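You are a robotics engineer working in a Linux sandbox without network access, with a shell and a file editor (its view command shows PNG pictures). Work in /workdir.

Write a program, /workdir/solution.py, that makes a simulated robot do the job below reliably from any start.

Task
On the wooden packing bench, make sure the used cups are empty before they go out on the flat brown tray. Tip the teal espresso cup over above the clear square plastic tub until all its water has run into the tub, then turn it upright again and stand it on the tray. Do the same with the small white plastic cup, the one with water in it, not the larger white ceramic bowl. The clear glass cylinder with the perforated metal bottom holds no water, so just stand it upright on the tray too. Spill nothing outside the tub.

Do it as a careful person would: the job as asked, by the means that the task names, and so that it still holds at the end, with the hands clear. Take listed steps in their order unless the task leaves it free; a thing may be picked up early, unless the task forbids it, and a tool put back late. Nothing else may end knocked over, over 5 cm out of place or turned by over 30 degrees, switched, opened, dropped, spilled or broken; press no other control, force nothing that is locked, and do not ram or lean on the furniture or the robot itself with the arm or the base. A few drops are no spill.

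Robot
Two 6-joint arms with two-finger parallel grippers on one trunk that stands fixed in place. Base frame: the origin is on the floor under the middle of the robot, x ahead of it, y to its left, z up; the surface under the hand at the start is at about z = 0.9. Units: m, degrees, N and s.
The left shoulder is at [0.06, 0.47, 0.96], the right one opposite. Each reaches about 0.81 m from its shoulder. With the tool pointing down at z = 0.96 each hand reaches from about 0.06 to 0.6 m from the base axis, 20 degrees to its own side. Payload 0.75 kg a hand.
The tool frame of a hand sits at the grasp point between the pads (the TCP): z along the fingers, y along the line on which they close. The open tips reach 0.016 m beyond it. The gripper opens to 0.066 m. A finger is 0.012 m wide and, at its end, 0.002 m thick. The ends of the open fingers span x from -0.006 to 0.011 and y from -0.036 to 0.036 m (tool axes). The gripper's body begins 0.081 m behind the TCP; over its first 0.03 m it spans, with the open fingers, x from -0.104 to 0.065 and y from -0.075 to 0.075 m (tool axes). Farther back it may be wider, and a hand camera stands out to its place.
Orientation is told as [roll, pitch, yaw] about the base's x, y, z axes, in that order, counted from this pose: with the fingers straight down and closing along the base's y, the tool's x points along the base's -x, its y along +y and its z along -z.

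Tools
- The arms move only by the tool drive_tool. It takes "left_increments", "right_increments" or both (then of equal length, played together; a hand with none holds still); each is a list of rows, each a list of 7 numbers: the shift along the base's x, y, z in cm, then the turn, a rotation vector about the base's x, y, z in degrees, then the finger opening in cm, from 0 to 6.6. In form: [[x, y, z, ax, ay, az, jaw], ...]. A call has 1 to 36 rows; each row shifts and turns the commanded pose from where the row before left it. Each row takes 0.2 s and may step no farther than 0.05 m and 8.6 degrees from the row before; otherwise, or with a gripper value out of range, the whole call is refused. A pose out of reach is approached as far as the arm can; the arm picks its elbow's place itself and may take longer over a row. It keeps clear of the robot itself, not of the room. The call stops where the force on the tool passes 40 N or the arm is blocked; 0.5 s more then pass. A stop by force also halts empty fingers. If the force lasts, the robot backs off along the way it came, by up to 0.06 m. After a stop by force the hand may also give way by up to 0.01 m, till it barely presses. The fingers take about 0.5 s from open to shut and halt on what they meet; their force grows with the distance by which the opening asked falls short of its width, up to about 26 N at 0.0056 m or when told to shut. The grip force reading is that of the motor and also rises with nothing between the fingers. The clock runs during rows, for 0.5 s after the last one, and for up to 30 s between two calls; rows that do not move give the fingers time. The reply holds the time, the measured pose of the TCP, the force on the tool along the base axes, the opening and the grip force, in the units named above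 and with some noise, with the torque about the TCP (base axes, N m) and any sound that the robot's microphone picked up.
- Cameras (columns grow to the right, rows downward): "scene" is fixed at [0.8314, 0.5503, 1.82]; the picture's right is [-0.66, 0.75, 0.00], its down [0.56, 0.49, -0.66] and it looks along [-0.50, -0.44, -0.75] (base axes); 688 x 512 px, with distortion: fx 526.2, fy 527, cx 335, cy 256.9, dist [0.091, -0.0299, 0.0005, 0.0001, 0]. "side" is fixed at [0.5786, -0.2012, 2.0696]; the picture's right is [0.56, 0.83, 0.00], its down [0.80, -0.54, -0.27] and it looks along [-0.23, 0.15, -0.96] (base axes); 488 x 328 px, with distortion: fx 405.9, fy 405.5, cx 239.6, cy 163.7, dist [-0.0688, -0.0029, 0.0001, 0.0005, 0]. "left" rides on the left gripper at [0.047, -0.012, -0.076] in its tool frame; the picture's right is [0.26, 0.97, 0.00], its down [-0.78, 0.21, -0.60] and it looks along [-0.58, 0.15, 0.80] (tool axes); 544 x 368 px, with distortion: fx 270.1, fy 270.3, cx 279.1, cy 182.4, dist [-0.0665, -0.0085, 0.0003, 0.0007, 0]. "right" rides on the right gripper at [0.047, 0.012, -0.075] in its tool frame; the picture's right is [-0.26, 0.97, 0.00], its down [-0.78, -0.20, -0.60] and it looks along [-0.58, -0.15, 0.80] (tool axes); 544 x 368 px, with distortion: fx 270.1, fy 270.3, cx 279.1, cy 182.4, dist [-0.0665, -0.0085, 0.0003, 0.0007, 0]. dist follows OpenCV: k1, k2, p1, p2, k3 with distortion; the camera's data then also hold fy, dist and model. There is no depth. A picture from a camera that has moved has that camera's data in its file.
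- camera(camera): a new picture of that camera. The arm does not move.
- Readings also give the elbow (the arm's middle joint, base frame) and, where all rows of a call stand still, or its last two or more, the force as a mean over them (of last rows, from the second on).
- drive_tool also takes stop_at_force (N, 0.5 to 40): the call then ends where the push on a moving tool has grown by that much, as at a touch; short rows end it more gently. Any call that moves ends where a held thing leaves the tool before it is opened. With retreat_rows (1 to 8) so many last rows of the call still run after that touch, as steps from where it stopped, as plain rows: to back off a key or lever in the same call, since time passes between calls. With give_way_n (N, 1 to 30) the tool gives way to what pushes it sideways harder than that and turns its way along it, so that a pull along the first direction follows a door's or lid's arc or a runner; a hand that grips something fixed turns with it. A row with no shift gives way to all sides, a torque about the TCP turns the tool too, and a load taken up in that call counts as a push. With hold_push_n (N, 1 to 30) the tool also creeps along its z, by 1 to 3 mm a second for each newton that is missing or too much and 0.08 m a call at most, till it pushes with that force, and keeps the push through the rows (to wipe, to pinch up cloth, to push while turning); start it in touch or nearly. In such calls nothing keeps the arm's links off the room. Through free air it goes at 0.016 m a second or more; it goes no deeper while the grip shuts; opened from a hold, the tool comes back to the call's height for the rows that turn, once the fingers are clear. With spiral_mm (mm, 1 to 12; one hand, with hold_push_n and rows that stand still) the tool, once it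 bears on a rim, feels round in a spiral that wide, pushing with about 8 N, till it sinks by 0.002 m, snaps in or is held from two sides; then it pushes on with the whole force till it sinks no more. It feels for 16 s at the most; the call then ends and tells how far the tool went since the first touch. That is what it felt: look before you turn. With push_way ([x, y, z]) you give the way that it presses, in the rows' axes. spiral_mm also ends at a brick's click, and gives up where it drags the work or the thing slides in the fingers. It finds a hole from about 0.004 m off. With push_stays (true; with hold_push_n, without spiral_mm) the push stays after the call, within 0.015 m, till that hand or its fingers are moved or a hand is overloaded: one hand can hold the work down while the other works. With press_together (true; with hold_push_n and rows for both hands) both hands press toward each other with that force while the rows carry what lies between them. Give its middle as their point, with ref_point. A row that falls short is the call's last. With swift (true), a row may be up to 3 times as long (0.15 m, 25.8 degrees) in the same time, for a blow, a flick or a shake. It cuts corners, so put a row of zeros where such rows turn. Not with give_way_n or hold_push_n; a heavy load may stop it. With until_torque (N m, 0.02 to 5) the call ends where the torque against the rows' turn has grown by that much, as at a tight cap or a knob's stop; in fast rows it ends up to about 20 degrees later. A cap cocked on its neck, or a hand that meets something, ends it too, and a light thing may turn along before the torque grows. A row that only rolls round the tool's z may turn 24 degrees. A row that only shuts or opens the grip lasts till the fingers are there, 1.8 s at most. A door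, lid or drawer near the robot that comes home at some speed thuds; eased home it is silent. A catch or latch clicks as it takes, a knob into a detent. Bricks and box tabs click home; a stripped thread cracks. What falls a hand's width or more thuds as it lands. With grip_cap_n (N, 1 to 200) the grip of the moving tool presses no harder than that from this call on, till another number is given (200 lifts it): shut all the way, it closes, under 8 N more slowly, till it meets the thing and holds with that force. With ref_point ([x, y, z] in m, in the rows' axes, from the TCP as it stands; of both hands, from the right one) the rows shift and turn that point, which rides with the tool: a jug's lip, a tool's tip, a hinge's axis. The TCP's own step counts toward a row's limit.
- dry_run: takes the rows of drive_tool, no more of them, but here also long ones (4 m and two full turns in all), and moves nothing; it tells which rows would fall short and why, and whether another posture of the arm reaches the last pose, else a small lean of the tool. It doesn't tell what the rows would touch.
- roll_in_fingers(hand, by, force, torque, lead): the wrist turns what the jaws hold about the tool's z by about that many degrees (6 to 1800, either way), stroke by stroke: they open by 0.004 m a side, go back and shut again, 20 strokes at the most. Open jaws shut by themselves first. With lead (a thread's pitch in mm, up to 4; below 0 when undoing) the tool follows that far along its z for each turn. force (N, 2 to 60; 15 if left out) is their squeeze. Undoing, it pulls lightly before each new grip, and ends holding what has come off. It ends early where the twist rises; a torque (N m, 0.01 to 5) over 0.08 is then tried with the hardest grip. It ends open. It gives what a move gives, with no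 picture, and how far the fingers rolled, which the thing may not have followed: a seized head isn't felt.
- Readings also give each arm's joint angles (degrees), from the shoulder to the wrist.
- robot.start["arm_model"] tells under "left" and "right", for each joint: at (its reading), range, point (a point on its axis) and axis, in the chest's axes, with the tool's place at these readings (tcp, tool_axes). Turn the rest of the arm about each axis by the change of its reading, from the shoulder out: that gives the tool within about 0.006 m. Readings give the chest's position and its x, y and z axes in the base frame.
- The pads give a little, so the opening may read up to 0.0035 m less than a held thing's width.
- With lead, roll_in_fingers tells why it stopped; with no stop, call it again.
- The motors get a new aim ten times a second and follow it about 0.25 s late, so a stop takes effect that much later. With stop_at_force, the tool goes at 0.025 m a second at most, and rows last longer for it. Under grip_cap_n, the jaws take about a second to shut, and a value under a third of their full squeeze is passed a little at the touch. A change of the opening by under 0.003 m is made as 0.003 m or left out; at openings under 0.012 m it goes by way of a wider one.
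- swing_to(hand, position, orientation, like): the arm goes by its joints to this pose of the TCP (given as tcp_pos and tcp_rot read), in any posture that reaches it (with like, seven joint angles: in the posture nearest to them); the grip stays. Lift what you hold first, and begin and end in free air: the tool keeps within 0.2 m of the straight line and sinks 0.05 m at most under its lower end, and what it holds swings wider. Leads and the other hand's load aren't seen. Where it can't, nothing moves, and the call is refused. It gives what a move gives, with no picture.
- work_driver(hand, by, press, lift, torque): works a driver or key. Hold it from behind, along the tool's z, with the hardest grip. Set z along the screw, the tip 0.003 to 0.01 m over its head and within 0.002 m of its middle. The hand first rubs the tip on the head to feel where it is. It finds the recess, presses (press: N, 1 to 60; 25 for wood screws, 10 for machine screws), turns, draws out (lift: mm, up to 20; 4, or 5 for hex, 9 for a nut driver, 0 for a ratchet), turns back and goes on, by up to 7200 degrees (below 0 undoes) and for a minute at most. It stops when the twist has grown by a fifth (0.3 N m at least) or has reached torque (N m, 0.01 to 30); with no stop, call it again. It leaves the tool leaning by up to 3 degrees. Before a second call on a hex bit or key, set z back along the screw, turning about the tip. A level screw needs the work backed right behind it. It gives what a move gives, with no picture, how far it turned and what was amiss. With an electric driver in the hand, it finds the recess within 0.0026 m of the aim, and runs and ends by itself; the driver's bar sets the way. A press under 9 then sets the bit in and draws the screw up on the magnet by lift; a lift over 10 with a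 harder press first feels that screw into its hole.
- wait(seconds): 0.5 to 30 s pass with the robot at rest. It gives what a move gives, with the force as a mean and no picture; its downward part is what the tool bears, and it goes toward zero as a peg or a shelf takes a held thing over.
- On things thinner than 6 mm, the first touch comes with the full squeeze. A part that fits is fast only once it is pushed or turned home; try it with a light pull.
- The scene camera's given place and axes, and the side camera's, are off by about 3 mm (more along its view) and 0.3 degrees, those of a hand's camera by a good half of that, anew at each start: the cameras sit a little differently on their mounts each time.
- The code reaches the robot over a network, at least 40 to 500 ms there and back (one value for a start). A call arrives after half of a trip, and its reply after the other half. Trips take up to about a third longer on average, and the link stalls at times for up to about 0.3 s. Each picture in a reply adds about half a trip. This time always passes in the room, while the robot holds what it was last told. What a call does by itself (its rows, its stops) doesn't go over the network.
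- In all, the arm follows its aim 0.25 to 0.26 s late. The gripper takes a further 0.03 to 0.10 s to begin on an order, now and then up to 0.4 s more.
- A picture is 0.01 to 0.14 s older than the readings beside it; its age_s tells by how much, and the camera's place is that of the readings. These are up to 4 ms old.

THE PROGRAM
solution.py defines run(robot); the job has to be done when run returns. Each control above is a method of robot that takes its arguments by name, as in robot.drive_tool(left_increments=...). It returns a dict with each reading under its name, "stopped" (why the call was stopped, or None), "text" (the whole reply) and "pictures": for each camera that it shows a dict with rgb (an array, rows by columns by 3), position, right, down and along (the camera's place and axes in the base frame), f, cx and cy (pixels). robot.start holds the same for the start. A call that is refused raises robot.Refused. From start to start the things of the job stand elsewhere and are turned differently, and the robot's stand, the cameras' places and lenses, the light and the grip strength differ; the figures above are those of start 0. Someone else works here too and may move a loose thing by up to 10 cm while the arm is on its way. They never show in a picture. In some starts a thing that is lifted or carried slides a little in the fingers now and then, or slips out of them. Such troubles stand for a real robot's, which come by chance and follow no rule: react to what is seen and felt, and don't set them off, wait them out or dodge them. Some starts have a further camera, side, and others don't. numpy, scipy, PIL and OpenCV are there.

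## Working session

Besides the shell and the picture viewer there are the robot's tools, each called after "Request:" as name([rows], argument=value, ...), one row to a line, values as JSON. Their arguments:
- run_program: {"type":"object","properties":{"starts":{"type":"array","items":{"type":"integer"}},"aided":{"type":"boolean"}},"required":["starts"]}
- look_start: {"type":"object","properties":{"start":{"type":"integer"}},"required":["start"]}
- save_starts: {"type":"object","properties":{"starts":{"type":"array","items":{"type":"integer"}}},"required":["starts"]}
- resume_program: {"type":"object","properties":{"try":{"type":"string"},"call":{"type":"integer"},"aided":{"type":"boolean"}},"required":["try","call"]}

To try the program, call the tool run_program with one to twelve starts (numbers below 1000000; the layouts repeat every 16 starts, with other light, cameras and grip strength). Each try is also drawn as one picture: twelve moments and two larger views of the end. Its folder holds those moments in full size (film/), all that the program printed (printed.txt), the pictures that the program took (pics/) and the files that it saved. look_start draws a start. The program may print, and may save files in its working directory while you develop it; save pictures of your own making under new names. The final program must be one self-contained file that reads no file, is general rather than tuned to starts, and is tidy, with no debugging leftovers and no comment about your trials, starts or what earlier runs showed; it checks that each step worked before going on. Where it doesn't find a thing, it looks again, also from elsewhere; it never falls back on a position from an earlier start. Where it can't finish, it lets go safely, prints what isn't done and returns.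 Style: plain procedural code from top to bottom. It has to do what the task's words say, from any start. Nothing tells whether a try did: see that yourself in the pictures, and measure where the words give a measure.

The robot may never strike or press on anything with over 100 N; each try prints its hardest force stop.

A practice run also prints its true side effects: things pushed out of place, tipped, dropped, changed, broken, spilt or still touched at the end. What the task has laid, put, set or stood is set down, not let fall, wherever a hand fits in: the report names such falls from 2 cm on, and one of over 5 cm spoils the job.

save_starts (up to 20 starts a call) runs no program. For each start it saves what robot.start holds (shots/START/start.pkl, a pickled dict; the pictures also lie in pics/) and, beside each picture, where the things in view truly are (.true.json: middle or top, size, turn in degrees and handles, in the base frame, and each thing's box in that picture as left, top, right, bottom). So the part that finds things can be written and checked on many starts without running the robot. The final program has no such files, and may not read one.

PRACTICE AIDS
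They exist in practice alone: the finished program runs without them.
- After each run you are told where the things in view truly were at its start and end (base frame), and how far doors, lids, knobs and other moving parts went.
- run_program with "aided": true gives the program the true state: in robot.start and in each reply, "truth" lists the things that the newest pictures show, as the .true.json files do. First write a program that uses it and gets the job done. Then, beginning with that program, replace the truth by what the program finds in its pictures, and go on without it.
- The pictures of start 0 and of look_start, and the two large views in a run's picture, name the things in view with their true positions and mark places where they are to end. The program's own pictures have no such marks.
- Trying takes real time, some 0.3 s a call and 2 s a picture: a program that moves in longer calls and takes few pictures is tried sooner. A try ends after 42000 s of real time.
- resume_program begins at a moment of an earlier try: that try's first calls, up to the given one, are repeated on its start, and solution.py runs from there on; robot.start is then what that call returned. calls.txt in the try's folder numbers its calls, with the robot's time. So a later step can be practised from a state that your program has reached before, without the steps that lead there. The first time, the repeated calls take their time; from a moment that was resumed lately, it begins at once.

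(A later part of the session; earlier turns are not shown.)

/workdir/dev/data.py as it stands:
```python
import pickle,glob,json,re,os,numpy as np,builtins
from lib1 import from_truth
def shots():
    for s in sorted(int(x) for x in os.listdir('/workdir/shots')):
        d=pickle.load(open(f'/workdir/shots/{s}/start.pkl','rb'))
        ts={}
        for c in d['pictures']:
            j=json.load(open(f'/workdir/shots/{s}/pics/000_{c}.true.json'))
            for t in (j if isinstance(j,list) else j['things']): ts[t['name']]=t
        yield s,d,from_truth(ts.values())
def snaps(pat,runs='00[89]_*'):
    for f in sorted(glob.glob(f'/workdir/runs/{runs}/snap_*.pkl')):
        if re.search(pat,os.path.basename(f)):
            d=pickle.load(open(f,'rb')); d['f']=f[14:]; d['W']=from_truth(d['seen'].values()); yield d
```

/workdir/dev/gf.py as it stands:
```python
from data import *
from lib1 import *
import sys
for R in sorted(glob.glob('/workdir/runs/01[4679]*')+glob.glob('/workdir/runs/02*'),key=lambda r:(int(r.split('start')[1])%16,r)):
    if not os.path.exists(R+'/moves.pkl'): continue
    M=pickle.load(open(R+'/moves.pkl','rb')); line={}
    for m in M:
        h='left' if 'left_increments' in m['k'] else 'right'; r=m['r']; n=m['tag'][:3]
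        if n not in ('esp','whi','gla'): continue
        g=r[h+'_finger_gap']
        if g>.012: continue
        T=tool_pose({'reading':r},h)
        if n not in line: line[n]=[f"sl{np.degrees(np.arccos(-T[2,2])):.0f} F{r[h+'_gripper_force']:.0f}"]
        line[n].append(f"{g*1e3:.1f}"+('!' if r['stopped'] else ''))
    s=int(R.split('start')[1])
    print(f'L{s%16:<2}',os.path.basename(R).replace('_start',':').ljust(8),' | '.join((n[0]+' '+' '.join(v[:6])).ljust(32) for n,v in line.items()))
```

```bash
cd /workdir/dev; cat p3_move.py; cat p4_steps.py
```

```text
# ---------------------------------------------------------------- moving

def tool_pose(job, hand):
    pose = shift(*job["reading"][hand + "_tcp_pos"])
    pose[:3, :3] = Rotation.from_euler("xyz", job["reading"][hand + "_tcp_rot"], degrees=True).as_matrix()
    return pose @ DOWN


def finger_gap(job, hand):
    return job["reading"][hand + "_finger_gap"]


def holding(job, hand):
    return 0.0008 < finger_gap(job, hand) < 0.012


def queue(job, hand, steps):
    """Add steps of (shift in m, rotation vector in degrees) to the rows that `play` will send."""
    job["rows"] += [[*(100 * step[:3]).tolist(), *step[3:].tolist(), round(100 * job["jaw"][hand], 2)] for step in steps]


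def play(job, hand):
    """Run the queued rows; True if they all ran."""
    rows, job["rows"], job["views"] = job["rows"], [], {}
    for first in range(0, len(rows), 36):
        job["reading"] = job["robot"].drive_tool(**{hand + "_increments": rows[first:first + 36]})
        if job["reading"]["stopped"] or "out of reach" in job["reading"]["text"]:
            job["aim"][hand] = tool_pose(job, hand)
            job["jaw"][hand] = 0.0 if holding(job, hand) else min(abs(finger_gap(job, hand)), 0.066)
            return False
    return True


def follow(job, hand, route, speed, spin=42):
    """Queue a smooth move through `route`, at most `speed` m/s and `spin` degrees/s on each leg."""
    route = np.array([job["aim"][hand], *route])
    places, turns = route[:, :3, 3], Rotation.from_matrix(route[:, :3, :3])
    seconds = np.maximum(np.linalg.norm(np.diff(places, axis=0), axis=1) / speed,
                         np.degrees((turns[1:] * turns[:-1].inv()).magnitude()) / spin)
    clock = np.concatenate([[0], np.cumsum(seconds + 1e-6)])
    ticks = np.pad(np.linspace(0, clock[-1], int(np.ceil(clock[-1] / 0.2)) + 1), 1, mode="edge")
    places = np.stack([np.interp(ticks, clock, axis) for axis in places.T], 1)
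    places = ndimage.uniform_filter1d(places, 3, axis=0, mode="nearest")
    turns = Rotation.from_matrix(ndimage.uniform_filter1d(Slerp(clock, turns)(ticks).as_matrix(), 3, axis=0, mode="nearest"))
    queue(job, hand, np.hstack([np.diff(places, axis=0), (turns[1:] * turns[:-1].inv()).as_rotvec(degrees=True)]))
    job["aim"][hand] = route[-1]


def set_jaw(job, hand, opening):
    """Queue a row for the arm to come to rest, then one for the fingers."""
    queue(job, hand, np.zeros((1, 6)))
    job["jaw"][hand] = opening
    queue(job, hand, np.zeros((1, 6)))


def shut(job, hand):
    """Close the fingers; True if they have a vessel's wall between them."""
    set_jaw(job, hand, 0.0)
    return play(job, hand) and holding(job, hand)


def travel(job, hand, goal):
    """Go to a tool pose, over whatever stands between; True if the hand got there."""
    grip = job["grip"]
    balls = loaded_balls(grip["name"], grip["hold"]) if grip else hand_balls(job["jaw"][hand])
    follow(job, hand, plan_route(hand, job["aim"][hand], goal, balls, job["things"]), 0.2 if grip else 0.24)
    return play(job, hand)


def withdraw(job, hand, name):
    """Open the fingers and draw them up and back from a vessel's wall."""
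    set_jaw(job, hand, VESSELS[name]["ajar"])
    above = shift(z=0.05) @ job["aim"][hand]
    follow(job, hand, [above, above @ shift(z=-0.045)], 0.14)
    return play(job, hand)


def go_home(job, hand):
    for _ in range(3):
        if np.allclose(job["aim"][hand], job["home"][hand]) or travel(job, hand, job["home"][hand]):
            return


# ---------------------------------------------------------------- keeping track of things

def look(job, camera):
    """What a camera shows now; one picture serves until the robot moves again."""
    if camera not in job["views"]:
        job["views"][camera] = as_view(camera, job["robot"].camera(camera=camera)["pictures"][camera])
    return job["views"][camera]


def sight(job, name, cameras, reach=0.13, enough=1.0, unturned=False, rises=(0.0,)):
    """Seek a thing within `reach` of its noted place, or all over the bench, and note where it is."""
    things = job["things"]
    middle, half, others = (0.45, 0), (0.21, 0.66), things
    if name in things:
        middle, half = things[name][:2, 3], (reach, reach)
        others = {key: pose for key, pose in things.items() if distance(pose, things[name]) > 0.055}
    yaw = bearing(things[name][:3, X]) if unturned else None
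    found = find(name, [look(job, camera) for camera in cameras], middle, half, others, enough, yaw, rises)
    if found is not None:
        things[name] = found
    return found is not None


def sight_closely(job, name, hand):
    """Measure a vessel just under the hand with that hand's camera."""
    return sight(job, name, [hand], reach=0.035, enough=0.85, unturned=True, rises=RISES[name])


def sight_again(job, name):
    """Follow the tub or the tray, which the arm may partly hide."""
    return sight(job, name, job["fixed"], enough=0.85, unturned=True)


def search(job, name, hands):
    """Seek a thing, moving the hands between looks so that they see and hide other places."""
    cameras = [*job["fixed"], *(hands if name in VESSELS else ())]
    if sight(job, name, cameras):
        return True
    for (x, y, yaw), hand in product(LOOKOUTS, hands):
        side, aim = np.sign(SHOULDER[hand][Y]), job["aim"][hand]
        goal = shift(x, side * y, 1.13) @ turn(Z, side * yaw) @ DOWN
        if job["grip"]:
            swing = bearing(goal[:3, 3] - SHOULDER[hand]) - bearing(aim[:3, 3] - SHOULDER[hand])
            goal[:3, :3] = (turn(Z, swing) @ aim)[:3, :3]
        follow(job, hand, [shift(z=np.clip(1.06 - aim[Z, 3], 0, 0.05)) @ aim], 0.14)
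        travel(job, hand, goal)
        if job["grip"] and not holding(job, hand):
            return False
        if sight(job, name, cameras):
            return True
    return False


def track(job, name, hand, limit):
    """Look for the tub or the tray. Returns "ready" if it is within `limit` of its noted place and the hand
    is where it was, "changed" if the plan must be made anew, or "lost".
    """
    things, before, here = job["things"], job["things"][name], job["aim"][hand]
    seen_at_once = sight_again(job, name)
    if not (seen_at_once or search(job, name, [hand])):
        return "lost"
    if distance(things[name], before) < limit:
        things[name] = before
        return "ready" if seen_at_once or travel(job, hand, here) else "changed"
    if name == "tray":
        for key in job["stood"]:
            things[key] = things[name] @ np.linalg.inv(before) @ things[key]
    return "changed"


def rise_of(job, name):
    """How far above the bench a vessel seems to stand."""
    return job["things"][name][Z, 3] - BENCH - VESSELS[name]["height"]


def on_tray(job, name):
    spot = local(job["things"]["tray"], job["things"][name][:3, 3])[:2]
    return (np.abs(spot) < TRAY_HALF - VESSELS[name]["foot"] + 0.005).all()


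# ---------------------------------------------------------------- steps

def keep_free(job, name):
    """The spots on the tray that the vessels still to come should get."""
    later = list(VESSELS)[list(VESSELS).index(name) + 1:]
    return [nearest_spot(key, job["things"]) for key in later if key in job["things"] and key not in job["stood"]]


def bite(job, name, hand, grasp):
    """Shut the fingers on a vessel's wall at `grasp`, and once more if they take too much or too little of it.

    The wall is curved, so the deeper the pinch, the wider the gap that it leaves. True if it is held squarely.
    """
    v = VESSELS[name]
    follow(job, hand, [shift(z=0.022) @ grasp @ shift(z=-0.01), grasp], 0.08)
    if not shut(job, hand):
        return False
    short = tool_pose(job, hand)[Z, 3] - grasp[Z, 3]
    if short > 0.0065:
        job["aim"][hand] = shift(z=short - 0.002) @ grasp
    elif v["firm"] < finger_gap(job, hand) < SQUARE:
        return True
    else:
        step = shift(z=0.006 if finger_gap(job, hand) >= SQUARE else -0.005)
        grasp, job["things"][name] = step @ grasp, step @ job["things"][name]
    set_jaw(job, hand, v["ajar"])
    follow(job, hand, [grasp], 0.08)
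    return shut(job, hand) and finger_gap(job, hand) < SQUARE


def close_in(job, name, hand, hold):
    """Pinch a vessel as planned. Returns "held", "moved" if the plan is out of date, or "failed"."""
    things = job["things"]
    planned = dict(things)
    job["jaw"][hand] = VESSELS[name]["ajar"]
    if not travel(job, hand, planned[name] @ hold @ shift(z=-0.065)):
        withdraw(job, hand, name)
        search(job, name, [hand])
        return "failed"
    if not sight_closely(job, name, hand):
        search(job, name, [hand])
        return "moved" if distance(things[name], planned[name]) > 0.03 else "failed"
    twist = wrap(bearing(things[name][:3, X]) - bearing(planned[name][:3, X]))
    if distance(things[name], planned[name]) > 0.025 or abs(twist) > 25:
        return "moved"
    if name in job["full"] and sight_again(job, "tub") and distance(things["tub"], planned["tub"]) > 0.025:
        return "moved"
    # A pinch holds better too deep than too shallow, so a rim that seems high is only half believed.
    things[name][Z, 3] -= max(rise_of(job, name), 0) / 2
    if bite(job, name, hand, shift(*(things[name] - planned[name])[:3, 3]) @ planned[name] @ hold):
        return "held"
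    withdraw(job, hand, name)
    search(job, name, [hand])
    return "failed"


def pick_up(job, name):
    """Take a vessel by its wall and note the grip; True if it is held."""
    things, full, failed = job["things"], name in job["full"], []
    for _ in range(8):
        hand = hand_for(things[name], things["tub" if full else name])
        for other in SHOULDER.keys() - {hand}:
            go_home(job, other)
        plan = plan_pinch(hand, name, things, full, keep_free(job, name), failed)
        if plan is None:
            return False
        hold, lip = plan
        heading = bearing(-(things[name] @ hold)[:3, X])
        outcome = close_in(job, name, hand, hold)
        if outcome == "held":
            job["grip"] = dict(name=name, hand=hand, hold=hold, lip=lip, rise=rise_of(job, name), origin=job["aim"][hand])
            del things[name]
            return True
        if outcome == "failed":
            failed.append(heading)
    return False


def approach(job, tool, target, limit):
    """Carry the held vessel to `tool`, over the tub or the tray. Returns what `track` does; "lost" also after a slip."""
    hand = job["grip"]["hand"]
    arrived = travel(job, hand, tool)
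    state = track(job, target, hand, limit) if holding(job, hand) else "lost"
    if state == "lost" or not holding(job, hand):
        return "lost"
    return state if arrived else "changed"


def tilt_of(tool, hold):
    return np.degrees(np.arccos(np.clip((tool @ np.linalg.inv(hold))[Z, Z], -1, 1)))


def pour(job):
    """Tip the held cup right over in the tub; True if that worked. Its way back upright is left queued."""
    name, hand, hold, lip = (job["grip"][key] for key in ("name", "hand", "hold", "lip"))
    for _ in range(5):
        path = shift(z=SAG) @ plan_pour(hand, name, hold, lip, job["things"])[1]
        state = approach(job, path[0], "tub", 0.012)
        if state == "lost":
            return False
        if state == "changed":
            continue
        follow(job, hand, path, 0.12, np.where((TILTS > 40) & (TILTS <= 80), 26, 42))
        queue(job, hand, np.zeros((DRAIN_ROWS, 6)))
        play(job, hand)
        if not holding(job, hand):
            return False
        tilt = tilt_of(tool_pose(job, hand), hold)
        way_back = shift(z=np.maximum(POUR_LIP_Z[-1] - np.interp(TILTS, POUR_TILT, POUR_LIP_Z), 0)) @ path
        follow(job, hand, way_back[TILTS <= max(tilt, TILTS[0])][::-1], 0.2)
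        if tilt > 100:
            return True
    return False


def set_down(job, tool):
    """Lower the held vessel from just above `tool` and let go; True if it is then seen standing."""
    name, hand, hold = (job["grip"][key] for key in ("name", "hand", "hold"))
    follow(job, hand, [shift(z=-0.002) @ tool], 0.06)
    withdraw(job, hand, name)
    if holding(job, hand):
        return False
    job["grip"], job["things"][name] = None, tool @ np.linalg.inv(hold)
    return sight_closely(job, name, hand) or search(job, name, [hand])


def stand(job):
    """Stand the held vessel on the tray; True if it is seen standing there."""
    name, hand, hold, height = (job["grip"][key] for key in ("name", "hand", "hold", "rise"))
    for _ in range(5):
        tool = shift(z=height) @ plan_stand(hand, name, hold, job["things"], keep_free(job, name))[1]
        state = approach(job, shift(z=0.035) @ tool, "tray", 0.022)
        if state == "lost":
            return False
        if state == "changed":
            continue
        if set_down(job, tool):
            return on_tray(job, name)
        if not job["grip"]:
            return False
        height += 0.006
    return False


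def let_go(job):
    """Free the hand: put a held vessel back where it was taken, or note where it slipped out."""
    name, hand, hold, origin = (job["grip"][key] for key in ("name", "hand", "hold", "origin"))
    for _ in range(4):
        if job["grip"] and holding(job, hand) and travel(job, hand, shift(z=0.035) @ origin):
            set_down(job, origin)
    if job["grip"] and not holding(job, hand):
        x, y = (tool_pose(job, hand) @ np.linalg.inv(hold))[:2, 3]
        job["grip"], job["things"][name] = None, shift(x, y, BENCH + VESSELS[name]["height"])
        withdraw(job, hand, name)


def put_away(job, name):
    """Empty a vessel if it holds water and stand it on the tray, taking it anew if that goes wrong."""
    for _ in range(4):
        if not pick_up(job, name):
            return
        hand = job["grip"]["hand"]
        if name in job["full"] and pour(job):
            job["full"].remove(name)
        if name not in job["full"] and stand(job):
            job["stood"].append(name)
            return
        if job["grip"]:
            let_go(job)
        if job["grip"] or not search(job, name, [hand]):
            return


def check_tray(job):
    """Look whether everything still stands on the tray, and strike off what does not."""
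    track(job, "tray", "left", 0.022)
    for name in list(job["stood"]):
        if not ((sight(job, name, job["fixed"], reach=0.03, enough=0.75) or search(job, name, SHOULDER)) and on_tray(job, name)):
            job["stood"].remove(name)


def run(robot):
    job = dict(robot=robot, reading=robot.start, rows=[], jaw=dict.fromkeys(SHOULDER, 0.066), grip=None,
               things={}, full=list(CUPS), stood=[])
    job["views"] = {camera: as_view(camera, picture) for camera, picture in robot.start["pictures"].items()}
    job["fixed"] = [camera for camera in job["views"] if camera not in SHOULDER]
    job["home"] = {hand: tool_pose(job, hand) for hand in SHOULDER}
    job["aim"] = dict(job["home"])

    for _ in range(2):
        for name in LOOKS:
            if name not in job["things"] and not job["grip"] and not search(job, name, SHOULDER):
                print(f"The {name} was not found.")
        for name in VESSELS:
            needed = {name, "tray", "tub"} if name in job["full"] else {name, "tray"}
            if name not in job["stood"] and needed <= job["things"].keys() and not job["grip"]:
                put_away(job, name)
        for hand in SHOULDER:
            go_home(job, hand)
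        if job["stood"]:
            check_tray(job)
        if len(job["stood"]) == len(VESSELS):
            break
    for hand in SHOULDER:
        go_home(job, hand)

    for name in job["full"]:
        print(f"Not done: the {name} has not been emptied into the tub.")
    for name in VESSELS:
        if name not in job["stood"]:
            print(f"Not done: the {name} is not seen standing on the tray.")
```

```bash
cd /workdir/dev; cat p1_see.py; cat logw.py
```

```text
# ---------------------------------------------------------------- seeing

def project(view, points):
    """Pixels of points in the base frame; far off the picture for those outside the lens's field."""
    ray = (points - view["position"]) @ np.array([view["right"], view["down"], view["along"]]).T
    x, y = np.moveaxis(ray[..., :2] / np.maximum(ray[..., 2:], 1e-3), -1, 0)
    k1, k2, p1, p2, _ = view["dist"]
    r2 = np.minimum(x * x + y * y, 2.5)
    gain = 1 + r2 * (k1 + r2 * k2)
    column = view["f"] * (x * gain + 2 * p1 * x * y + p2 * (r2 + 2 * x * x)) + view["cx"]
    row = view["fy"] * (y * gain + 2 * p2 * x * y + p1 * (r2 + 2 * y * y)) + view["cy"]
    return np.clip(column, -9, 9999).astype(np.float32), np.clip(row, -9, 9999).astype(np.float32)


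def ramp(values, low, high):
    return np.clip((values - low) / (high - low), 0, 1)


def unclipped(rgb):
    """The picture with the green and red of overexposed wood restored from the channels that are left."""
    red, green, blue = np.moveaxis(rgb.astype(np.float32) + 8, -1, 0)
    green = green + np.maximum(1.4 * blue - green, 0) * ramp(green, 250, 260) * ramp(blue, 250, 235)
    red = red + np.maximum(green * (green / blue) ** 0.6 - red, 0) * ramp(red, 250, 260)
    return np.stack([red, green, blue], -1) - 8


def tones(rgb):
    """Per pixel: blue over red, green over red, and brightness, all as logarithms."""
    red, green, blue = np.moveaxis(np.log(rgb.astype(np.float32) + 8), -1, 0)
    return np.stack([blue - red, green - red, np.maximum(red, green)], -1)


def wood_tone(picture):
    """The tones of the bare bench, which tell this picture's colour cast and exposure."""
    points = np.stack(np.meshgrid(np.arange(0.28, 0.8, 0.01), np.arange(-0.7, 0.7, 0.01), [BENCH]), -1)[:, :, 0]
    samples = tones(cv2.remap(picture["rgb"], *project(picture, points), cv2.INTER_NEAREST)).reshape(-1, 3)
    blue, green, bright = samples.T
    wooden = (blue < -0.25) & (green > 0.6 * blue) & (green < 0.2 * blue)
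    if wooden.sum() < 20:
        return np.float32([-0.55, -0.21, 5.4])
    wooden &= bright >= np.percentile(bright[wooden], 95) - 0.3
    return np.median(samples[wooden & (blue <= np.percentile(blue[wooden], 70))], 0)


def colours(view, points, cell):
    """How pale, teal and bright the picture is at these points, compared with the wood."""
    blur = 0.4 * cell * view["f"] / np.linalg.norm(points.mean((0, 1)) - view["position"])
    rgb = cv2.remap(cv2.GaussianBlur(view["rgb"], (0, 0), blur), *project(view, points), cv2.INTER_LINEAR)
    pale, green, bright = np.moveaxis(tones(rgb) - view["wood"].astype(np.float32), -1, 0)
    return pale, green - 0.4 * pale, bright


def layers(view, grid, z):
    """Colour and edge maps of the level plane at height z; zero where a dark arm or nothing is seen."""
    pale, teal, bright = colours(view, np.dstack([grid, np.full(grid.shape[:2], z)]), grid[1, 0, X] - grid[0, 0, X])
    lit = ramp(bright + 2 * np.maximum(teal - 0.1, 0), -1.05, -0.75)
    clear = cv2.erode(lit, np.ones((5, 5)))
    slopes = np.array([np.gradient(cv2.GaussianBlur(tone, (0, 0), 0.8)) for tone in (pale, teal, 0.5 * bright)])
    slope = slopes[:, 0] + 1j * slopes[:, 1]
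    power = cv2.GaussianBlur((np.abs(slope) ** 2).sum(0), (0, 0), 1)
    line = ndimage.gaussian_filter((slope**2).sum(0), 0.7) / (power + 0.012**2)
    white = lit * ramp(pale, 0.2, 0.4) * ramp(np.abs(teal), 0.16, 0.08)
    return {
        "line": line * clear,
        "edge": -slope[0] / (np.abs(slope[0]) + 0.02) * clear,
        "groove": ramp(cv2.morphologyEx(bright, cv2.MORPH_BLACKHAT, np.ones((5, 5))), 0.05, 0.5),
        "wood": lit * ramp(pale, 0.2, 0.08),
        "misty": lit * ramp(pale, 0.08, 0.2) * ramp(pale, 0.55, 0.4) * ramp(bright, -0.5, -0.25),
        "white": white,
        "grey": white * ramp(bright, -0.1, -0.35),
        "lilac": white * ramp(pale - 2 * teal, 0.45, 0.62) * ramp(bright, -0.75, -0.5),
        "teal": lit * ramp(teal, 0.01, 0.12) * ramp(pale, 0.15, 0.35),
        "brown": lit * ramp(teal + 0.2 * bright, -0.05, -0.11) * ramp(pale, 0.45, 0.3),
    }


def stencil(layer, region, away):
    """Weights that average a layer inside, on or round an outline, given the signed distance from it in cells."""
    if region == "in":
        weights = ramp(away, 0, -1.6)
    else:
        middle, outer, inner = (0, 1.7, 0.2) if region == "on" else (3.6, 2.4, 1.6)
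        weights = ramp(np.abs(away - middle), outer, inner)
    weights /= weights.sum((1, 2), keepdims=True)
    if layer in ("line", "edge"):
        across, along = np.gradient(away, axis=(1, 2))
        weights = weights * (across + 1j * along) ** (2 if layer == "line" else 1)
    return weights


def match(name, views, grid, yaws, rises):
    """How much each place looks like the thing's: scores by view, rise, yaw, row and column of the grid."""
    cell = CELLS[name]
    rows, columns = (fft.fftfreq(size, 1 / (size * cell)) for size in grid.shape[:2])
    offsets = ((rows[:, None] + 1j * columns) * np.exp(-1j * np.radians(yaws))[:, None, None]).astype(np.complex64)
    scores = np.zeros((len(views), len(rises), *offsets.shape), np.float32)
    for level, (height, half, corner, weights) in enumerate(LOOKS[name]):
        away = box_distance(offsets[..., None].view(np.float32), np.float32(half), corner) / cell
        filters = {}
        for term, weight in weights.items():
            layer, region = term.split()
            filters[layer] = filters.get(layer, 0) + weight * stencil(layer, region, away)
        filters = {layer: fft.fft2(image).conj() for layer, image in filters.items()}
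        for (i, view), (j, rise) in product(enumerate(views), enumerate(rises)):
            maps = layers(view, grid, BENCH + height + rise)
            response = fft.ifft2(sum(fft.fft2(maps[layer]) * filters[layer] for layer in filters)).real
            # A hand camera's axes are read inexactly, so a foot may appear a little beside its rim.
            slack = 7 if level and view["on_hand"] else 1
            scores[i, j] += ndimage.maximum_filter(response, (1, slack, slack))
    return scores


def handle_votes(view, rim):
    """For every 5 degrees round the espresso cup, how much of a teal handle shows there."""
    points = apply(shift(*rim) @ turn(Z, np.arange(0, 360, 5)), HANDLE)
    body = rim + np.vstack([circle(0.034), circle(0.031, -0.03), circle(0.023, -0.056)])
    hull = cv2.convexHull(np.stack(project(view, body), -1).round().astype(np.int32))
    hidden = cv2.fillConvexPoly(np.zeros(view["rgb"].shape[:2], np.uint8), hull, 1)
    pale, teal, bright = colours(view, points, 0.002)
    shown = (cv2.remap(hidden, *project(view, points), cv2.INTER_NEAREST) == 0) & (bright + 3 * teal > -1.2)
    return (shown * (ramp(teal, 0, 0.12) * ramp(pale, 0.1, 0.3) - 0.15)).sum(1)


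def find(name, views, middle, half, others, enough, yaw, rises):
    """The pose of a thing within `half` of `middle` and off the `others`; None if it is not seen well enough.

    `yaw` is how it is thought to be turned, or None; `rises` are the heights at which it may seem to stand.
    """
    yaws = YAWS[name]
    if yaw is not None:
        yaws = yaw + yaws[np.abs(yaws) <= 10]
    cell, margin = CELLS[name], np.max(LOOKS[name][0][1]) + 0.02
    sizes = [fft.next_fast_len(int(2 * (extent + margin) / cell)) for extent in half]
    grid = np.stack(np.meshgrid(*((np.arange(size) - size // 2) * cell for size in sizes), indexing="ij"), -1)
    free = (np.abs(grid) <= half).all(-1)
    grid += middle
    for other, pose in others.items():
        if other != "tray" and name != "tray":
            free &= np.linalg.norm(grid - pose[:2, 3], axis=-1) > (0.07 if "tub" in (name, other) else 0.045)
    scores = match(name, views, grid, yaws, rises) * free
    excess = np.maximum(scores.max((1, 2)) - FAINT, 0)
    spread = int(0.02 / cell) | 1
    votes = ndimage.maximum_filter(excess, (1, spread, spread))
    trust = [0.5 if view["on_hand"] else 1 for view in views]
    evidence = np.tensordot(trust, votes, 1) * (votes.sum(0) >= enough - FAINT)
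    if not evidence.any():
        return None
    near = np.linalg.norm(grid - grid[np.unravel_index(evidence.argmax(), sizes)], axis=-1) < 0.025
    sights = []
    for view, weight, score in zip(views, trust, scores * near):
        rise, turned, row, column = np.unravel_index(score.argmax(), score.shape)
        place = np.array([*grid[row, column], BENCH + rises[rise] + VESSELS.get(name, {}).get("height", 0)])
        if score.max() > FAINT:
            sights.append((weight * (score.max() - FAINT), yaws[turned], place, view))
    weights, yaws, places, views = zip(*sights)
    best = yaws[np.argmax(weights)]
    if name == "espresso cup":
        votes = ndimage.gaussian_filter1d(sum(map(handle_votes, views, places)), 1, mode="wrap")
        best = 5 * votes.argmax() if yaw is None or votes.max() > 0.5 else yaw
    return shift(*np.average(places, 0, weights)) @ turn(Z, best)


def as_view(camera, picture):
    """A picture made ready for `find`; what is pure white in it counts as at least as bright as the wood."""
    view = dict(picture, rgb=unclipped(picture["rgb"]), on_hand=camera in SHOULDER)
    view["wood"] = wood_tone(view)
    view["rgb"] += ramp(view["rgb"].min(-1, keepdims=True), 227, 250) * max(np.exp(view["wood"][2]) - 263, 0)
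    return view




# ---- development logger
import pickle as _pk, time as _tm, builtins as _bi
_LF=[]
def print(*a):
    if not _LF: _LF.append(open('log.txt','w'))
    _bi.print(*a,file=_LF[0],flush=True)
    if isinstance(a[0],str) and a[0].startswith(('Not done','The ')): _bi.print(*a)
np.set_printoptions(precision=4,suppress=True,linewidth=220)
NAMES={'espresso cup':'espresso cup','powder measure':'white cup','scoop cup':'white cup','grounds cylinder':'glass','food tub':'tub','serving tray':'tray'}
def from_truth(ts):
    W={}
    for t in ts:
        n=NAMES.get(t['name'])
        if n in VESSELS: W[n]=shift(*t['centre'][:2],t['foot_top_z'][1])@turn(Z,t['yaw'])@shift(-VESSELS[n]['handle']/2)
        elif n: W[n]=shift(*t['centre'][:2],BENCH)@turn(Z,t['yaw']-(90 if n=='tray' else 0))
    return W
import sys as _sy
def _tag():
    f=_sy._getframe(); out=[]
    while f:
        n=f.f_code.co_name
        if n in('close_in','pour','stand','set_down','let_go','search','check_tray','go_home','withdraw'): out.append(n.replace('_',''))
        if n=='put_away': out.append(f.f_locals['name'][:3])
        f=f.f_back
    return '-'.join(out[::-1])
class Log:
    def __init__(s,robot):
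        s.r=robot; s.start=robot.start; s.Refused=robot.Refused; s.n=0; s.last=robot.start; s.seen={}; s.recs=[]
        s.note(robot.start)
    def note(s,r):
        for t in r.get('truth') or []:
            n=NAMES.get(t['name'])
            if not n: continue
            o=s.seen.get(n)
            if o and (np.linalg.norm(np.subtract(o['centre'],t['centre']))>.002 or abs(o['yaw']-t['yaw'])>3): print('      truth',n,t['centre'],t['yaw'],t['tilt'],t['foot_top_z'])
            s.seen[n]=t
    def drive_tool(s,**k):
        r=s.r.drive_tool(**k); h='left' if 'left_increments' in k else 'right'; s.n+=1; s.last=r
        job=_sy._getframe(1).f_locals['job']; g=job['grip']; s.extra=g
        print(s.n,_tag(),'rows%d'%len(k[h+'_increments']),'t',r['time_s'],h,r[h+'_tcp_pos'],r[h+'_tcp_rot'],'lag',((tool_pose({'reading':r},h)-job['aim'][h])[:3,3]*1e3).round(),'F',r[h+'_contact_force'],'gap',r[h+'_finger_gap'],r[h+'_joint angles'],r['stopped'] or '',[l for l in r['text'].split('\n') if l and not l.startswith(('left_','right_','time','chest','truth','stops so far')) and 'joints allow' not in l] or '')
        s.note(r); s.recs.append(dict(tag=_tag(),k=k,r={a:b for a,b in r.items() if a not in('pictures',)})); return r
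    def camera(s,camera):
        r=s.r.camera(camera=camera); s.n+=1; s.note(r)
        _pk.dump(dict(cam=camera,tag=_tag(),pic=r['pictures'][camera],truth=r.get('truth'),seen=dict(s.seen),extra=getattr(s,'extra',None),r={k:v for k,v in s.last.items() if k not in('pictures','truth')}),open(f"snap_{s.n:03d}_{camera}_{_tag()}.pkl",'wb'))
        return r
_run,_find,_match,_L=run,find,match,[]
_SC=[0]
def match(*a):
    _SC[0]=_match(*a); return _SC[0]
def find(name,views,middle,half,*a):
    F=_find(name,views,middle,half,*a)
    if _L:
        T=from_truth(_L[0].seen.values()).get(name)
        print('   find',name,'hand' if views[0]['on_hand'] else len(views),half[0],'top',np.max(_SC[0],(1,2,3,4)).round(2) if np.ndim(_SC[0]) else '',None if F is None else (F[:3,3].round(3),round(bearing(F[:3,0]))),'' if F is None or T is None else ('err',((F-T)[:3,3]*1e3).round(),round(wrap(bearing(F[:3,0])-bearing(T[:3,0])))))
    return F
def run(robot):
    L=Log(robot); _L[:]=[L]
    if HIDE_SIDE and int(robot.start['pictures']['scene']['rgb'][::7,::7].sum())%2: L.start=dict(L.start,pictures={k:v for k,v in L.start['pictures'].items() if k!='side'}); print('side hidden')
    try: _run(L)
    finally: _pk.dump(L.recs,open('moves.pkl','wb'))
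HIDE_SIDE=True
```

```bash
cd /workdir/dev; cat dp.py; echo ------; cat tp.py; echo ------; cat sl.py; echo -----; cat ed.py; echo -----; cat mock.py; ls /workdir /workdir/tries 2>/dev/null | head -80
```

```text
# clearance to the tub at each pour tilt, best heading, for slant/depth/lip; and raise needed for the present clearance
from data import *
from lib1 import *
import lib1
tub={'tub':shift(.45,-.2,BENCH)}; H=np.arange(0,90,7.5)
for n in CUPS:
  for lip in (120,90):
    for sl,dep in((30,.005),(30,.015),(25,.014),(20,.013),(15,.013),(10,.013)):
        VESSELS[n].update(slants=(sl,),depth=dep); hold=pinch(n,1,sl,180.); B=loaded_balls(n,hold)
        T=pouring(n,hold,lip,tub['tub'],H,np.array(POUR_TILT)[:,None]); c=clearance(T,B,tub)
        up=np.arange(0,.08,.002); cu=np.array([clearance(shift(z=u)@T,B,tub).max(1) for u in up])
        print(n[:3],lip,sl,dep,'best',(c.max(1)*1e3).round().astype(int),'worst',(c.min(1)*1e3).round().astype(int),'raise22',(up[(cu>=.022).argmax(0)]*1e3).astype(int),'tool z tilt',np.degrees(np.arccos(-T[:,0,2,2])).round().astype(int))
------
from data import *
from lib1 import *
import sys,time
S=[int(a) for a in sys.argv[1:]] or range(16)
def reach(h,T): return np.linalg.norm(T[...,:3,3]-HAND*T[...,:3,2]-SHOULDER[h],axis=-1).max()
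for s,d,W in shots():
    if s not in S: continue
    t0=time.time(); out=[]
    todo=list(VESSELS)
    for n in VESSELS:
        todo.remove(n); h=hand_for(W[n]); full=n!='glass'; kf=[nearest_spot(k,W) for k in todo]
        hold,lip=plan_pinch(h,n,W,full,kf,[]); O={k:v for k,v in W.items() if k!=n}; G=W[n]@hold
        sl=np.degrees(np.arccos(-hold[2,2])); txt=f"{n[:3]} sl{sl:.0f} r{reach(h,G@shift(z=-.065)):.2f} c{clearance(G,hand_balls(.034),O)*1e3:.0f}"
        if full:
            c,path=plan_pour(h,n,hold,lip,O); txt+=f" pour{lip} {c:.0f} r{reach(h,shift(z=.012)@path):.3f} c{clearance(path,loaded_balls(n,hold),O).min()*1e3:.0f}"
        c,P=plan_stand(h,n,hold,O,kf); W[n]=P@np.linalg.inv(hold)
        m=TRAY_HALF-abs(local(W['tray'],W[n][:3,3])[:2])-VESSELS[n]['foot']
        out.append(txt+f" stand {c:.0f} r{reach(h,shift(z=.035)@P):.3f} c{clearance(P,loaded_balls(n,hold,.034),O)*1e3:.0f} m{m.min()*1e3:.0f}")
    print(s,' | '.join(out),'%.1fs'%(time.time()-t0))
------
# how the held vessel shifts in the hand from call to call: true rim middle in the read tool frame
from data import *
from lib1 import *
import sys
KEY={'esp':'espresso cup','whi':'powder measure|scoop cup','gla':'grounds cylinder'}
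for R in sorted(glob.glob(f'/workdir/runs/{sys.argv[1]}'),key=lambda r:(int(r.split('start')[1]),r)):
    if not os.path.exists(R+'/moves.pkl'): continue
    M=pickle.load(open(R+'/moves.pkl','rb')); line={}
    for m in M:
        h='left' if 'left_increments' in m['k'] else 'right'; r=m['r']; n=m['tag'][:3]
        if n not in KEY: continue
        g=r[h+'_finger_gap']
        if g>.012: continue
        t=[t for t in r.get('truth') or [] if re.match(KEY[n],t['name'])]
        T=tool_pose({'reading':r},h); s=f"g{g*1e3:.1f}"
        if t: s+=f"/dz{(T[2,3]-t[0]['centre'][2])*1e3:.0f}/t{t[0]['tilt']}" if t[0]['tilt']<45 else f"/T{t[0]['tilt']}"
        line.setdefault(n,[]).append(s+('!' if r['stopped'] else ''))
    print(os.path.basename(R).replace('_start',':'),' | '.join(n[0]+' '+' '.join(v[:6]) for n,v in line.items()))
-----
def sub(f,a,b):
    s=open(f).read(); assert s.count(a)==1,(f,a,s.count(a)); open(f,'w').write(s.replace(a,b))
-----
# kinematic smoke test with stubbed perception: python3 mock.py [fuzz] START...
import sys,pickle,json,os,numpy as np,copy,time,random
from scipy.spatial.transform import Rotation as R
sys.path.insert(0,'/workdir/dev')
from lib1 import from_truth,shift,turn,DOWN,VESSELS,BENCH
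FUZZ='fuzz' in sys.argv
class M:
    class Refused(Exception): pass
    def __init__(s,n):
        s.start=pickle.load(open(f'/workdir/shots/{n}/start.pkl','rb')); ts={}
        for c in s.start['pictures']:
            j=json.load(open(f'/workdir/shots/{n}/pics/000_{c}.true.json'))
            for t in (j if isinstance(j,list) else j['things']): ts[t['name']]=t
        s.W=from_truth(ts.values()); s.r=copy.deepcopy({k:v for k,v in s.start.items() if k!='pictures'}); s.r['text']=''; s.r['stopped']=None; s.held={}; s.calls=0; s.tips=[]
    def drive_tool(s,**k):
        s.calls+=1; s.r['stopped']=None
        for h in('left','right'):
            if h+'_increments' not in k: continue
            rows=k[h+'_increments']; json.dumps(rows)
            assert 1<=len(rows)<=36
            stop=random.randrange(len(rows)) if FUZZ and random.random()<.1 else -1
            for i,row in enumerate(rows):
                assert np.linalg.norm(row[:3])<=5 and np.linalg.norm(row[3:6])<=8.6 and 0<=row[6]<=6.6,row
                p=np.array(s.r[h+'_tcp_pos'])+np.array(row[:3])/100; q=R.from_rotvec(row[3:6],degrees=True)*R.from_euler('xyz',s.r[h+'_tcp_rot'],degrees=True)
                s.r[h+'_tcp_pos']=p.round(6).tolist(); s.r[h+'_tcp_rot']=q.as_euler('xyz',degrees=True).round(4).tolist(); s.r['time_s']+=.2
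                T=shift(*p); T[:3,:3]=q.as_matrix()
                if row[6]==0 and h not in s.held and s.r[h+'_finger_gap']>.02:
                    n=min(VESSELS,key=lambda n:np.linalg.norm(s.W[n][:3,3]-p)); s.r['time_s']+=.4
                    if np.linalg.norm(s.W[n][:3,3]-p)<.05: s.held[h]=(n,np.linalg.inv(T)@s.W[n])
                if row[6]>0 and h in s.held:
                    n=s.held.pop(h)[0]; s.r['time_s']+=.3; z=s.W[n][2,3]-BENCH-VESSELS[n]['height']
                    if z>.02 or s.W[n][2,2]<.98: print('  DROPPED',n,round(z,3))
                    s.W[n]=shift(*s.W[n][:2,3],BENCH+VESSELS[n]['height'])@turn(2,np.degrees(np.arctan2(s.W[n][1,0],s.W[n][0,0])))
                s.r[h+'_finger_gap']=(random.choice([.002,.005,.005,.006,.01]) if FUZZ else .005) if h in s.held else row[6]/100
                if h in s.held:
                    n,o=s.held[h]; s.W[n]=T@o
                    if s.W[n][2,2]<.7:
                        if np.linalg.norm(s.W[n][:2,3]-s.W['tub'][:2,3])>.06: print('  TIPPED OUTSIDE',n)
                        if n not in [t[0] for t in s.tips]: s.tips.append((n,round(s.r['time_s'])))
                if i==stop:
                    s.r['stopped']='stop'
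                    if h in s.held and random.random()<.3:
                        n=s.held.pop(h)[0]; s.W[n]=shift(*s.W[n][:2,3],BENCH+VESSELS[n]['height']); s.r[h+'_finger_gap']=0.
                    break
        if FUZZ and random.random()<.06:
            n=random.choice(list(s.W))
            if n not in [v[0] for v in s.held.values()] and s.r[h+'_tcp_pos'][2]>.99 and n!='tray' and not s.tips: s.W[n]=shift(*np.random.uniform(-.05,.05,2))@s.W[n]
        s.r['time_s']=round(s.r['time_s']+.8,1); return copy.deepcopy(s.r)
    def camera(s,camera): s.r['time_s']+=.4; return dict(pictures={camera:s.start['pictures'][camera]})
    def find(s,name,views,middle,half,*a):
        T=s.W[name]
        if (abs(T[:2,3]-middle)>half).any() or (FUZZ and random.random()<.15): return None
        T=shift(*np.random.normal(0,.002,2))@T
        if name in('glass','white cup'): T=shift(*T[:3,3])@turn(2,a[2] or 0)
        return T
os.makedirs('/tmp/mock',exist_ok=True); os.chdir('/tmp/mock')
for n in sys.argv[1:]:
    if n=='fuzz': continue
    m=M(n); t=time.time(); G={}; exec(open('/workdir/solution.py').read(),G); G['_find' if '_find' in G else 'find']=m.find; G['run'](m)
    print(n,'robot s',round(m.r['time_s']),'calls',m.calls,'cpu',round(time.time()-t,1),m.tips,'HELD' if m.held else '',[k for k in VESSELS if (abs((np.linalg.inv(m.W['tray'])@m.W[k])[:2,3])>[.1,.145]).any()])
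    os.system('rm -f /tmp/mock/*.pkl')
/workdir:
dev
pics
runs
shots
solution.py
start0
```

```bash
cd /workdir/dev; mkdir -p old/r17; cp p[0-4]_*.py old/r17/; python3 tp.py; python3 gf.py 2>&1 | tail -30
```

```text
0 esp sl31 r0.46 c34 pour90 5 r0.575 c24 stand 11 r0.566 c33 m39 | whi sl30 r0.32 c85 pour120 4 r0.575 c22 stand 6 r0.538 c35 m36 | gla sl10 r0.42 c333 stand 3 r0.403 c102 m51 0.3s
1 esp sl31 r0.41 c35 pour90 5 r0.554 c19 stand 5 r0.529 c37 m54 | whi sl30 r0.41 c38 pour120 3 r0.565 c22 stand 5 r0.459 c36 m36 | gla sl10 r0.46 c337 stand 4 r0.534 c129 m46 0.2s
2 esp sl31 r0.35 c89 pour120 2 r0.519 c26 stand 5 r0.514 c53 m54 | whi sl30 r0.41 c37 pour120 1 r0.530 c21 stand 4 r0.453 c36 m49 | gla sl10 r0.52 c271 stand 4 r0.518 c109 m51 0.2s
3 esp sl31 r0.33 c92 pour120 6 r0.587 c24 stand 8 r0.556 c62 m37 | whi sl30 r0.44 c76 pour120 2 r0.547 c22 stand 6 r0.489 c29 m36 | gla sl10 r0.43 c272 stand 4 r0.527 c34 m51 0.2s
4 esp sl31 r0.32 c120 pour90 3 r0.566 c27 stand 6 r0.535 c119 m49 | whi sl30 r0.44 c88 pour120 3 r0.566 c22 stand 5 r0.457 c39 m39 | gla sl10 r0.51 c207 stand 5 r0.534 c34 m37 0.2s
5 esp sl31 r0.31 c81 pour120 4 r0.567 c26 stand 5 r0.524 c100 m62 | whi sl30 r0.39 c36 pour120 1 r0.524 c22 stand 5 r0.507 c36 m53 | gla sl10 r0.41 c283 stand 4 r0.531 c33 m51 0.2s
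6 esp sl31 r0.27 c81 pour120 2 r0.530 c25 stand 4 r0.482 c48 m54 | whi sl30 r0.32 c37 pour120 1 r0.506 c22 stand 4 r0.440 c34 m49 | gla sl10 r0.35 c353 stand 4 r0.490 c112 m51 0.2s
7 esp sl45 r0.24 c128 pour90 6 r0.570 c23 stand 26 r0.580 c23 m54 | whi sl37 r0.39 c56 pour120 3 r0.568 c30 stand 11 r0.565 c25 m24 | gla sl10 r0.41 c223 stand 3 r0.417 c113 m51 0.3s
8 esp sl31 r0.29 c33 pour120 3 r0.533 c25 stand 5 r0.524 c35 m54 | whi sl30 r0.27 c34 pour120 1 r0.518 c22 stand 4 r0.467 c36 m49 | gla sl10 r0.37 c358 stand 3 r0.458 c123 m51 0.2s
9 esp sl31 r0.31 c40 pour120 2 r0.536 c27 stand 7 r0.550 c57 m39 | whi sl30 r0.44 c42 pour120 1 r0.516 c22 stand 5 r0.528 c38 m49 | gla sl10 r0.49 c316 stand 4 r0.520 c90 m51 0.2s
10 esp sl31 r0.42 c37 pour120 1 r0.496 c26 stand 5 r0.518 c40 m62 | whi sl30 r0.36 c41 pour120 1 r0.501 c22 stand 4 r0.413 c32 m49 | gla sl10 r0.50 c280 stand 4 r0.515 c121 m51 0.2s
11 esp sl31 r0.44 c41 pour90 5 r0.568 c22 stand 13 r0.577 c30 m54 | whi sl30 r0.34 c44 pour120 4 r0.570 c22 stand 6 r0.525 c30 m36 | gla sl10 r0.35 c300 stand 3 r0.403 c116 m51 0.3s
12 esp sl31 r0.28 c128 pour120 2 r0.531 c26 stand 5 r0.516 c34 m54 | whi sl30 r0.33 c41 pour120 1 r0.518 c22 stand 4 r0.466 c35 m49 | gla sl10 r0.38 c265 stand 3 r0.458 c109 m51 0.2s
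13 esp sl31 r0.31 c91 pour120 4 r0.537 c22 stand 5 r0.523 c65 m75 | whi sl30 r0.43 c50 pour120 1 r0.525 c22 stand 5 r0.423 c33 m36 | gla sl10 r0.49 c164 stand 6 r0.546 c40 m35 0.2s
14 esp sl31 r0.33 c55 pour120 3 r0.528 c25 stand 5 r0.514 c64 m54 | whi sl30 r0.38 c37 pour120 1 r0.493 c22 stand 4 r0.453 c35 m49 | gla sl10 r0.45 c268 stand 4 r0.518 c109 m51 0.2s
15 esp sl38 r0.33 c62 pour120 2 r0.543 c26 stand 10 r0.570 c58 m39 | whi sl30 r0.40 c31 pour120 2 r0.547 c22 stand 7 r0.546 c31 m36 | gla sl10 r0.38 c257 stand 3 r0.404 c127 m51 0.2s
L2  014:98   e sl32 F33 7.0 6.6 6.6 6.5       | w sl31 F33 4.4 3.9 3.7 3.7       | g sl10 F33 4.1 3.7              
L2  016:18   e sl31 F33 7.2 6.5 6.0 6.0       | w sl31 F33 6.0 6.0 6.0 6.0       | g sl10 F33 3.1 2.9              
L2  017:130  e sl31 F33 7.6 6.8 6.8 6.5       | w sl30 F33 6.8 6.5 6.5 6.5       | g sl10 F32 4.3 4.0              
L3  014:99   e sl31 F33 3.7 3.6 3.5 3.5       | w sl30 F33 3.6 3.5 3.5 2.0       | g sl11 F33 2.2 2.2              
L3  017:131  e sl31 F32 4.5 4.4 4.3 4.2       | w sl30 F32 4.4 4.0 4.0 4.0       | g sl10 F33 3.5 3.4              
L4  014:100  e sl32 F26 7.6 6.0 6.0 5.6       | w sl31 F26 5.8 5.6 5.6 5.6       | g sl10 F26 4.4 4.4              
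L5  014:101  e sl32 F21 3.6 4.0 3.6 3.6       | w sl30 F21 4.7 4.3 4.3 4.3       | g sl11 F21 4.3 4.3              
L5  017:133  e sl31 F23 6.4 4.9 4.8 3.5       | w sl30 F23 4.3 2.8 2.1 1.8       | g sl10 F23 4.6 4.5              
L6  014:102  e sl32 F33 5.9 5.9 5.9 5.9       | w sl31 F33 3.0 2.0 2.0 1.7       | g sl11 F33 2.3 2.3              
L6  016:6    e sl31 F20 5.1 5.1 4.8 4.8       | w sl31 F20 3.0 2.8 2.8 2.8       | g sl11 F20 2.3 2.3              
L7  014:103  e sl45 F24 5.7 5.7 5.6 5.6       | w sl37 F24 6.2 5.7 5.5 3.4       | g sl10 F24 2.5 2.4              
L7  016:23   e sl45 F33 5.7 4.6 0.0!          | w sl29 F33 1.6 1.9 1.6 1.6 1.6   | g sl11 F33 2.2 2.2              
L7  016:7    e sl45 F28 5.5 5.5 5.5 5.3       | w sl37 F28 5.3 5.1 4.8 4.6       | g sl10 F28 4.4 4.4              
L7  017:135  e sl45 F33 7.3 0.0!              | w sl38 F34 3.5 5.5 5.1 5.1 5.1   | g sl10 F33 2.2 2.2              
L7  017:23   e sl45 F33 7.3 6.2 5.9 5.9       | w sl37 F33 6.2 5.7 3.0 3.0       | g sl10 F33 2.7 2.7              
L8  014:104  e sl31 F21 6.2 6.2 6.2 6.2       | w sl30 F21 6.8 5.9 5.3 5.3       | g sl11 F21 4.0 4.0              
L8  017:136  e sl31 F25 6.1 6.1 6.1 6.1       | w sl31 F25 3.6 2.5 2.5 2.5       | g sl10 F25 3.0 3.0              
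L9  014:105  e sl31 F33 7.0 6.7 6.7 6.7       | w sl31 F33 7.6 6.7 6.7 6.5       | g sl11 F33 3.0 3.0              
L10 014:106  e sl31 F33 3.6 3.6 3.4 3.4       | w sl31 F33 4.7 4.7 4.7 4.7       | g sl10 F33 2.1 2.1              
L10 016:10   e sl32 F22 4.0 4.0 3.8 3.8       | w sl30 F22 4.9 4.9 4.9 4.9       | g sl10 F22 2.3 2.3              
L11 014:107  e sl32 F31 5.6 5.2 5.2 5.0       | w sl31 F30 10.6 4.0 4.0 3.8 3.8  | g sl11 F30 2.8 2.8              
L11 017:139  e sl32 F24 7.7 6.7 5.7 5.5       | w sl31 F24 5.0 3.5 3.2 3.2       | g sl11 F24 4.5 4.0              
L12 016:12   e sl31 F22 6.2 0.0! 5.5 5.5 5.5  | w sl30 F21 6.6 5.9 5.9 5.9       | g sl10 F16 0.0 2.7 2.7          
L12 016:124  e sl32 F33 6.2 5.6 5.6 5.6       | w sl31 F33 4.2 3.6 3.4 2.8       | g sl11 F33 4.5 4.5              
L13 016:125  e sl31 F32 4.1 4.1 3.7 3.7 3.7   | w sl30 F32 5.4 5.4 5.4 5.4       | g sl10 F32 4.1 3.7              
L13 017:141  e sl31 F32 6.3 5.9 5.7 5.6 5.6   | w sl30 F33 6.0 6.0 6.0 5.8       | g sl11 F33 2.2 0.0! 0.0         
L14 016:126  e sl31 F33 5.3 4.7 4.7 4.7       | w sl30 F33 5.7 4.2 4.2 4.0       | g sl11 F33 2.5 2.5              
L14 017:142  e sl31 F30 5.2 5.2 4.8 4.8       | w sl31 F30 5.2 4.8 4.8 4.8       | g sl11 F30 3.0 3.0              
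L15 016:127  e sl38 F26 6.3 6.2 6.0 6.0       | w sl30 F25 5.3 4.8 4.8 4.8       | g sl10 F25 2.6 2.3              
L15 017:143  e sl38 F29 7.1 5.3 5.2 5.2       | w sl30 F29 5.8 3.8 3.8 2.9       | g sl11 F29 2.6 2.3              
```

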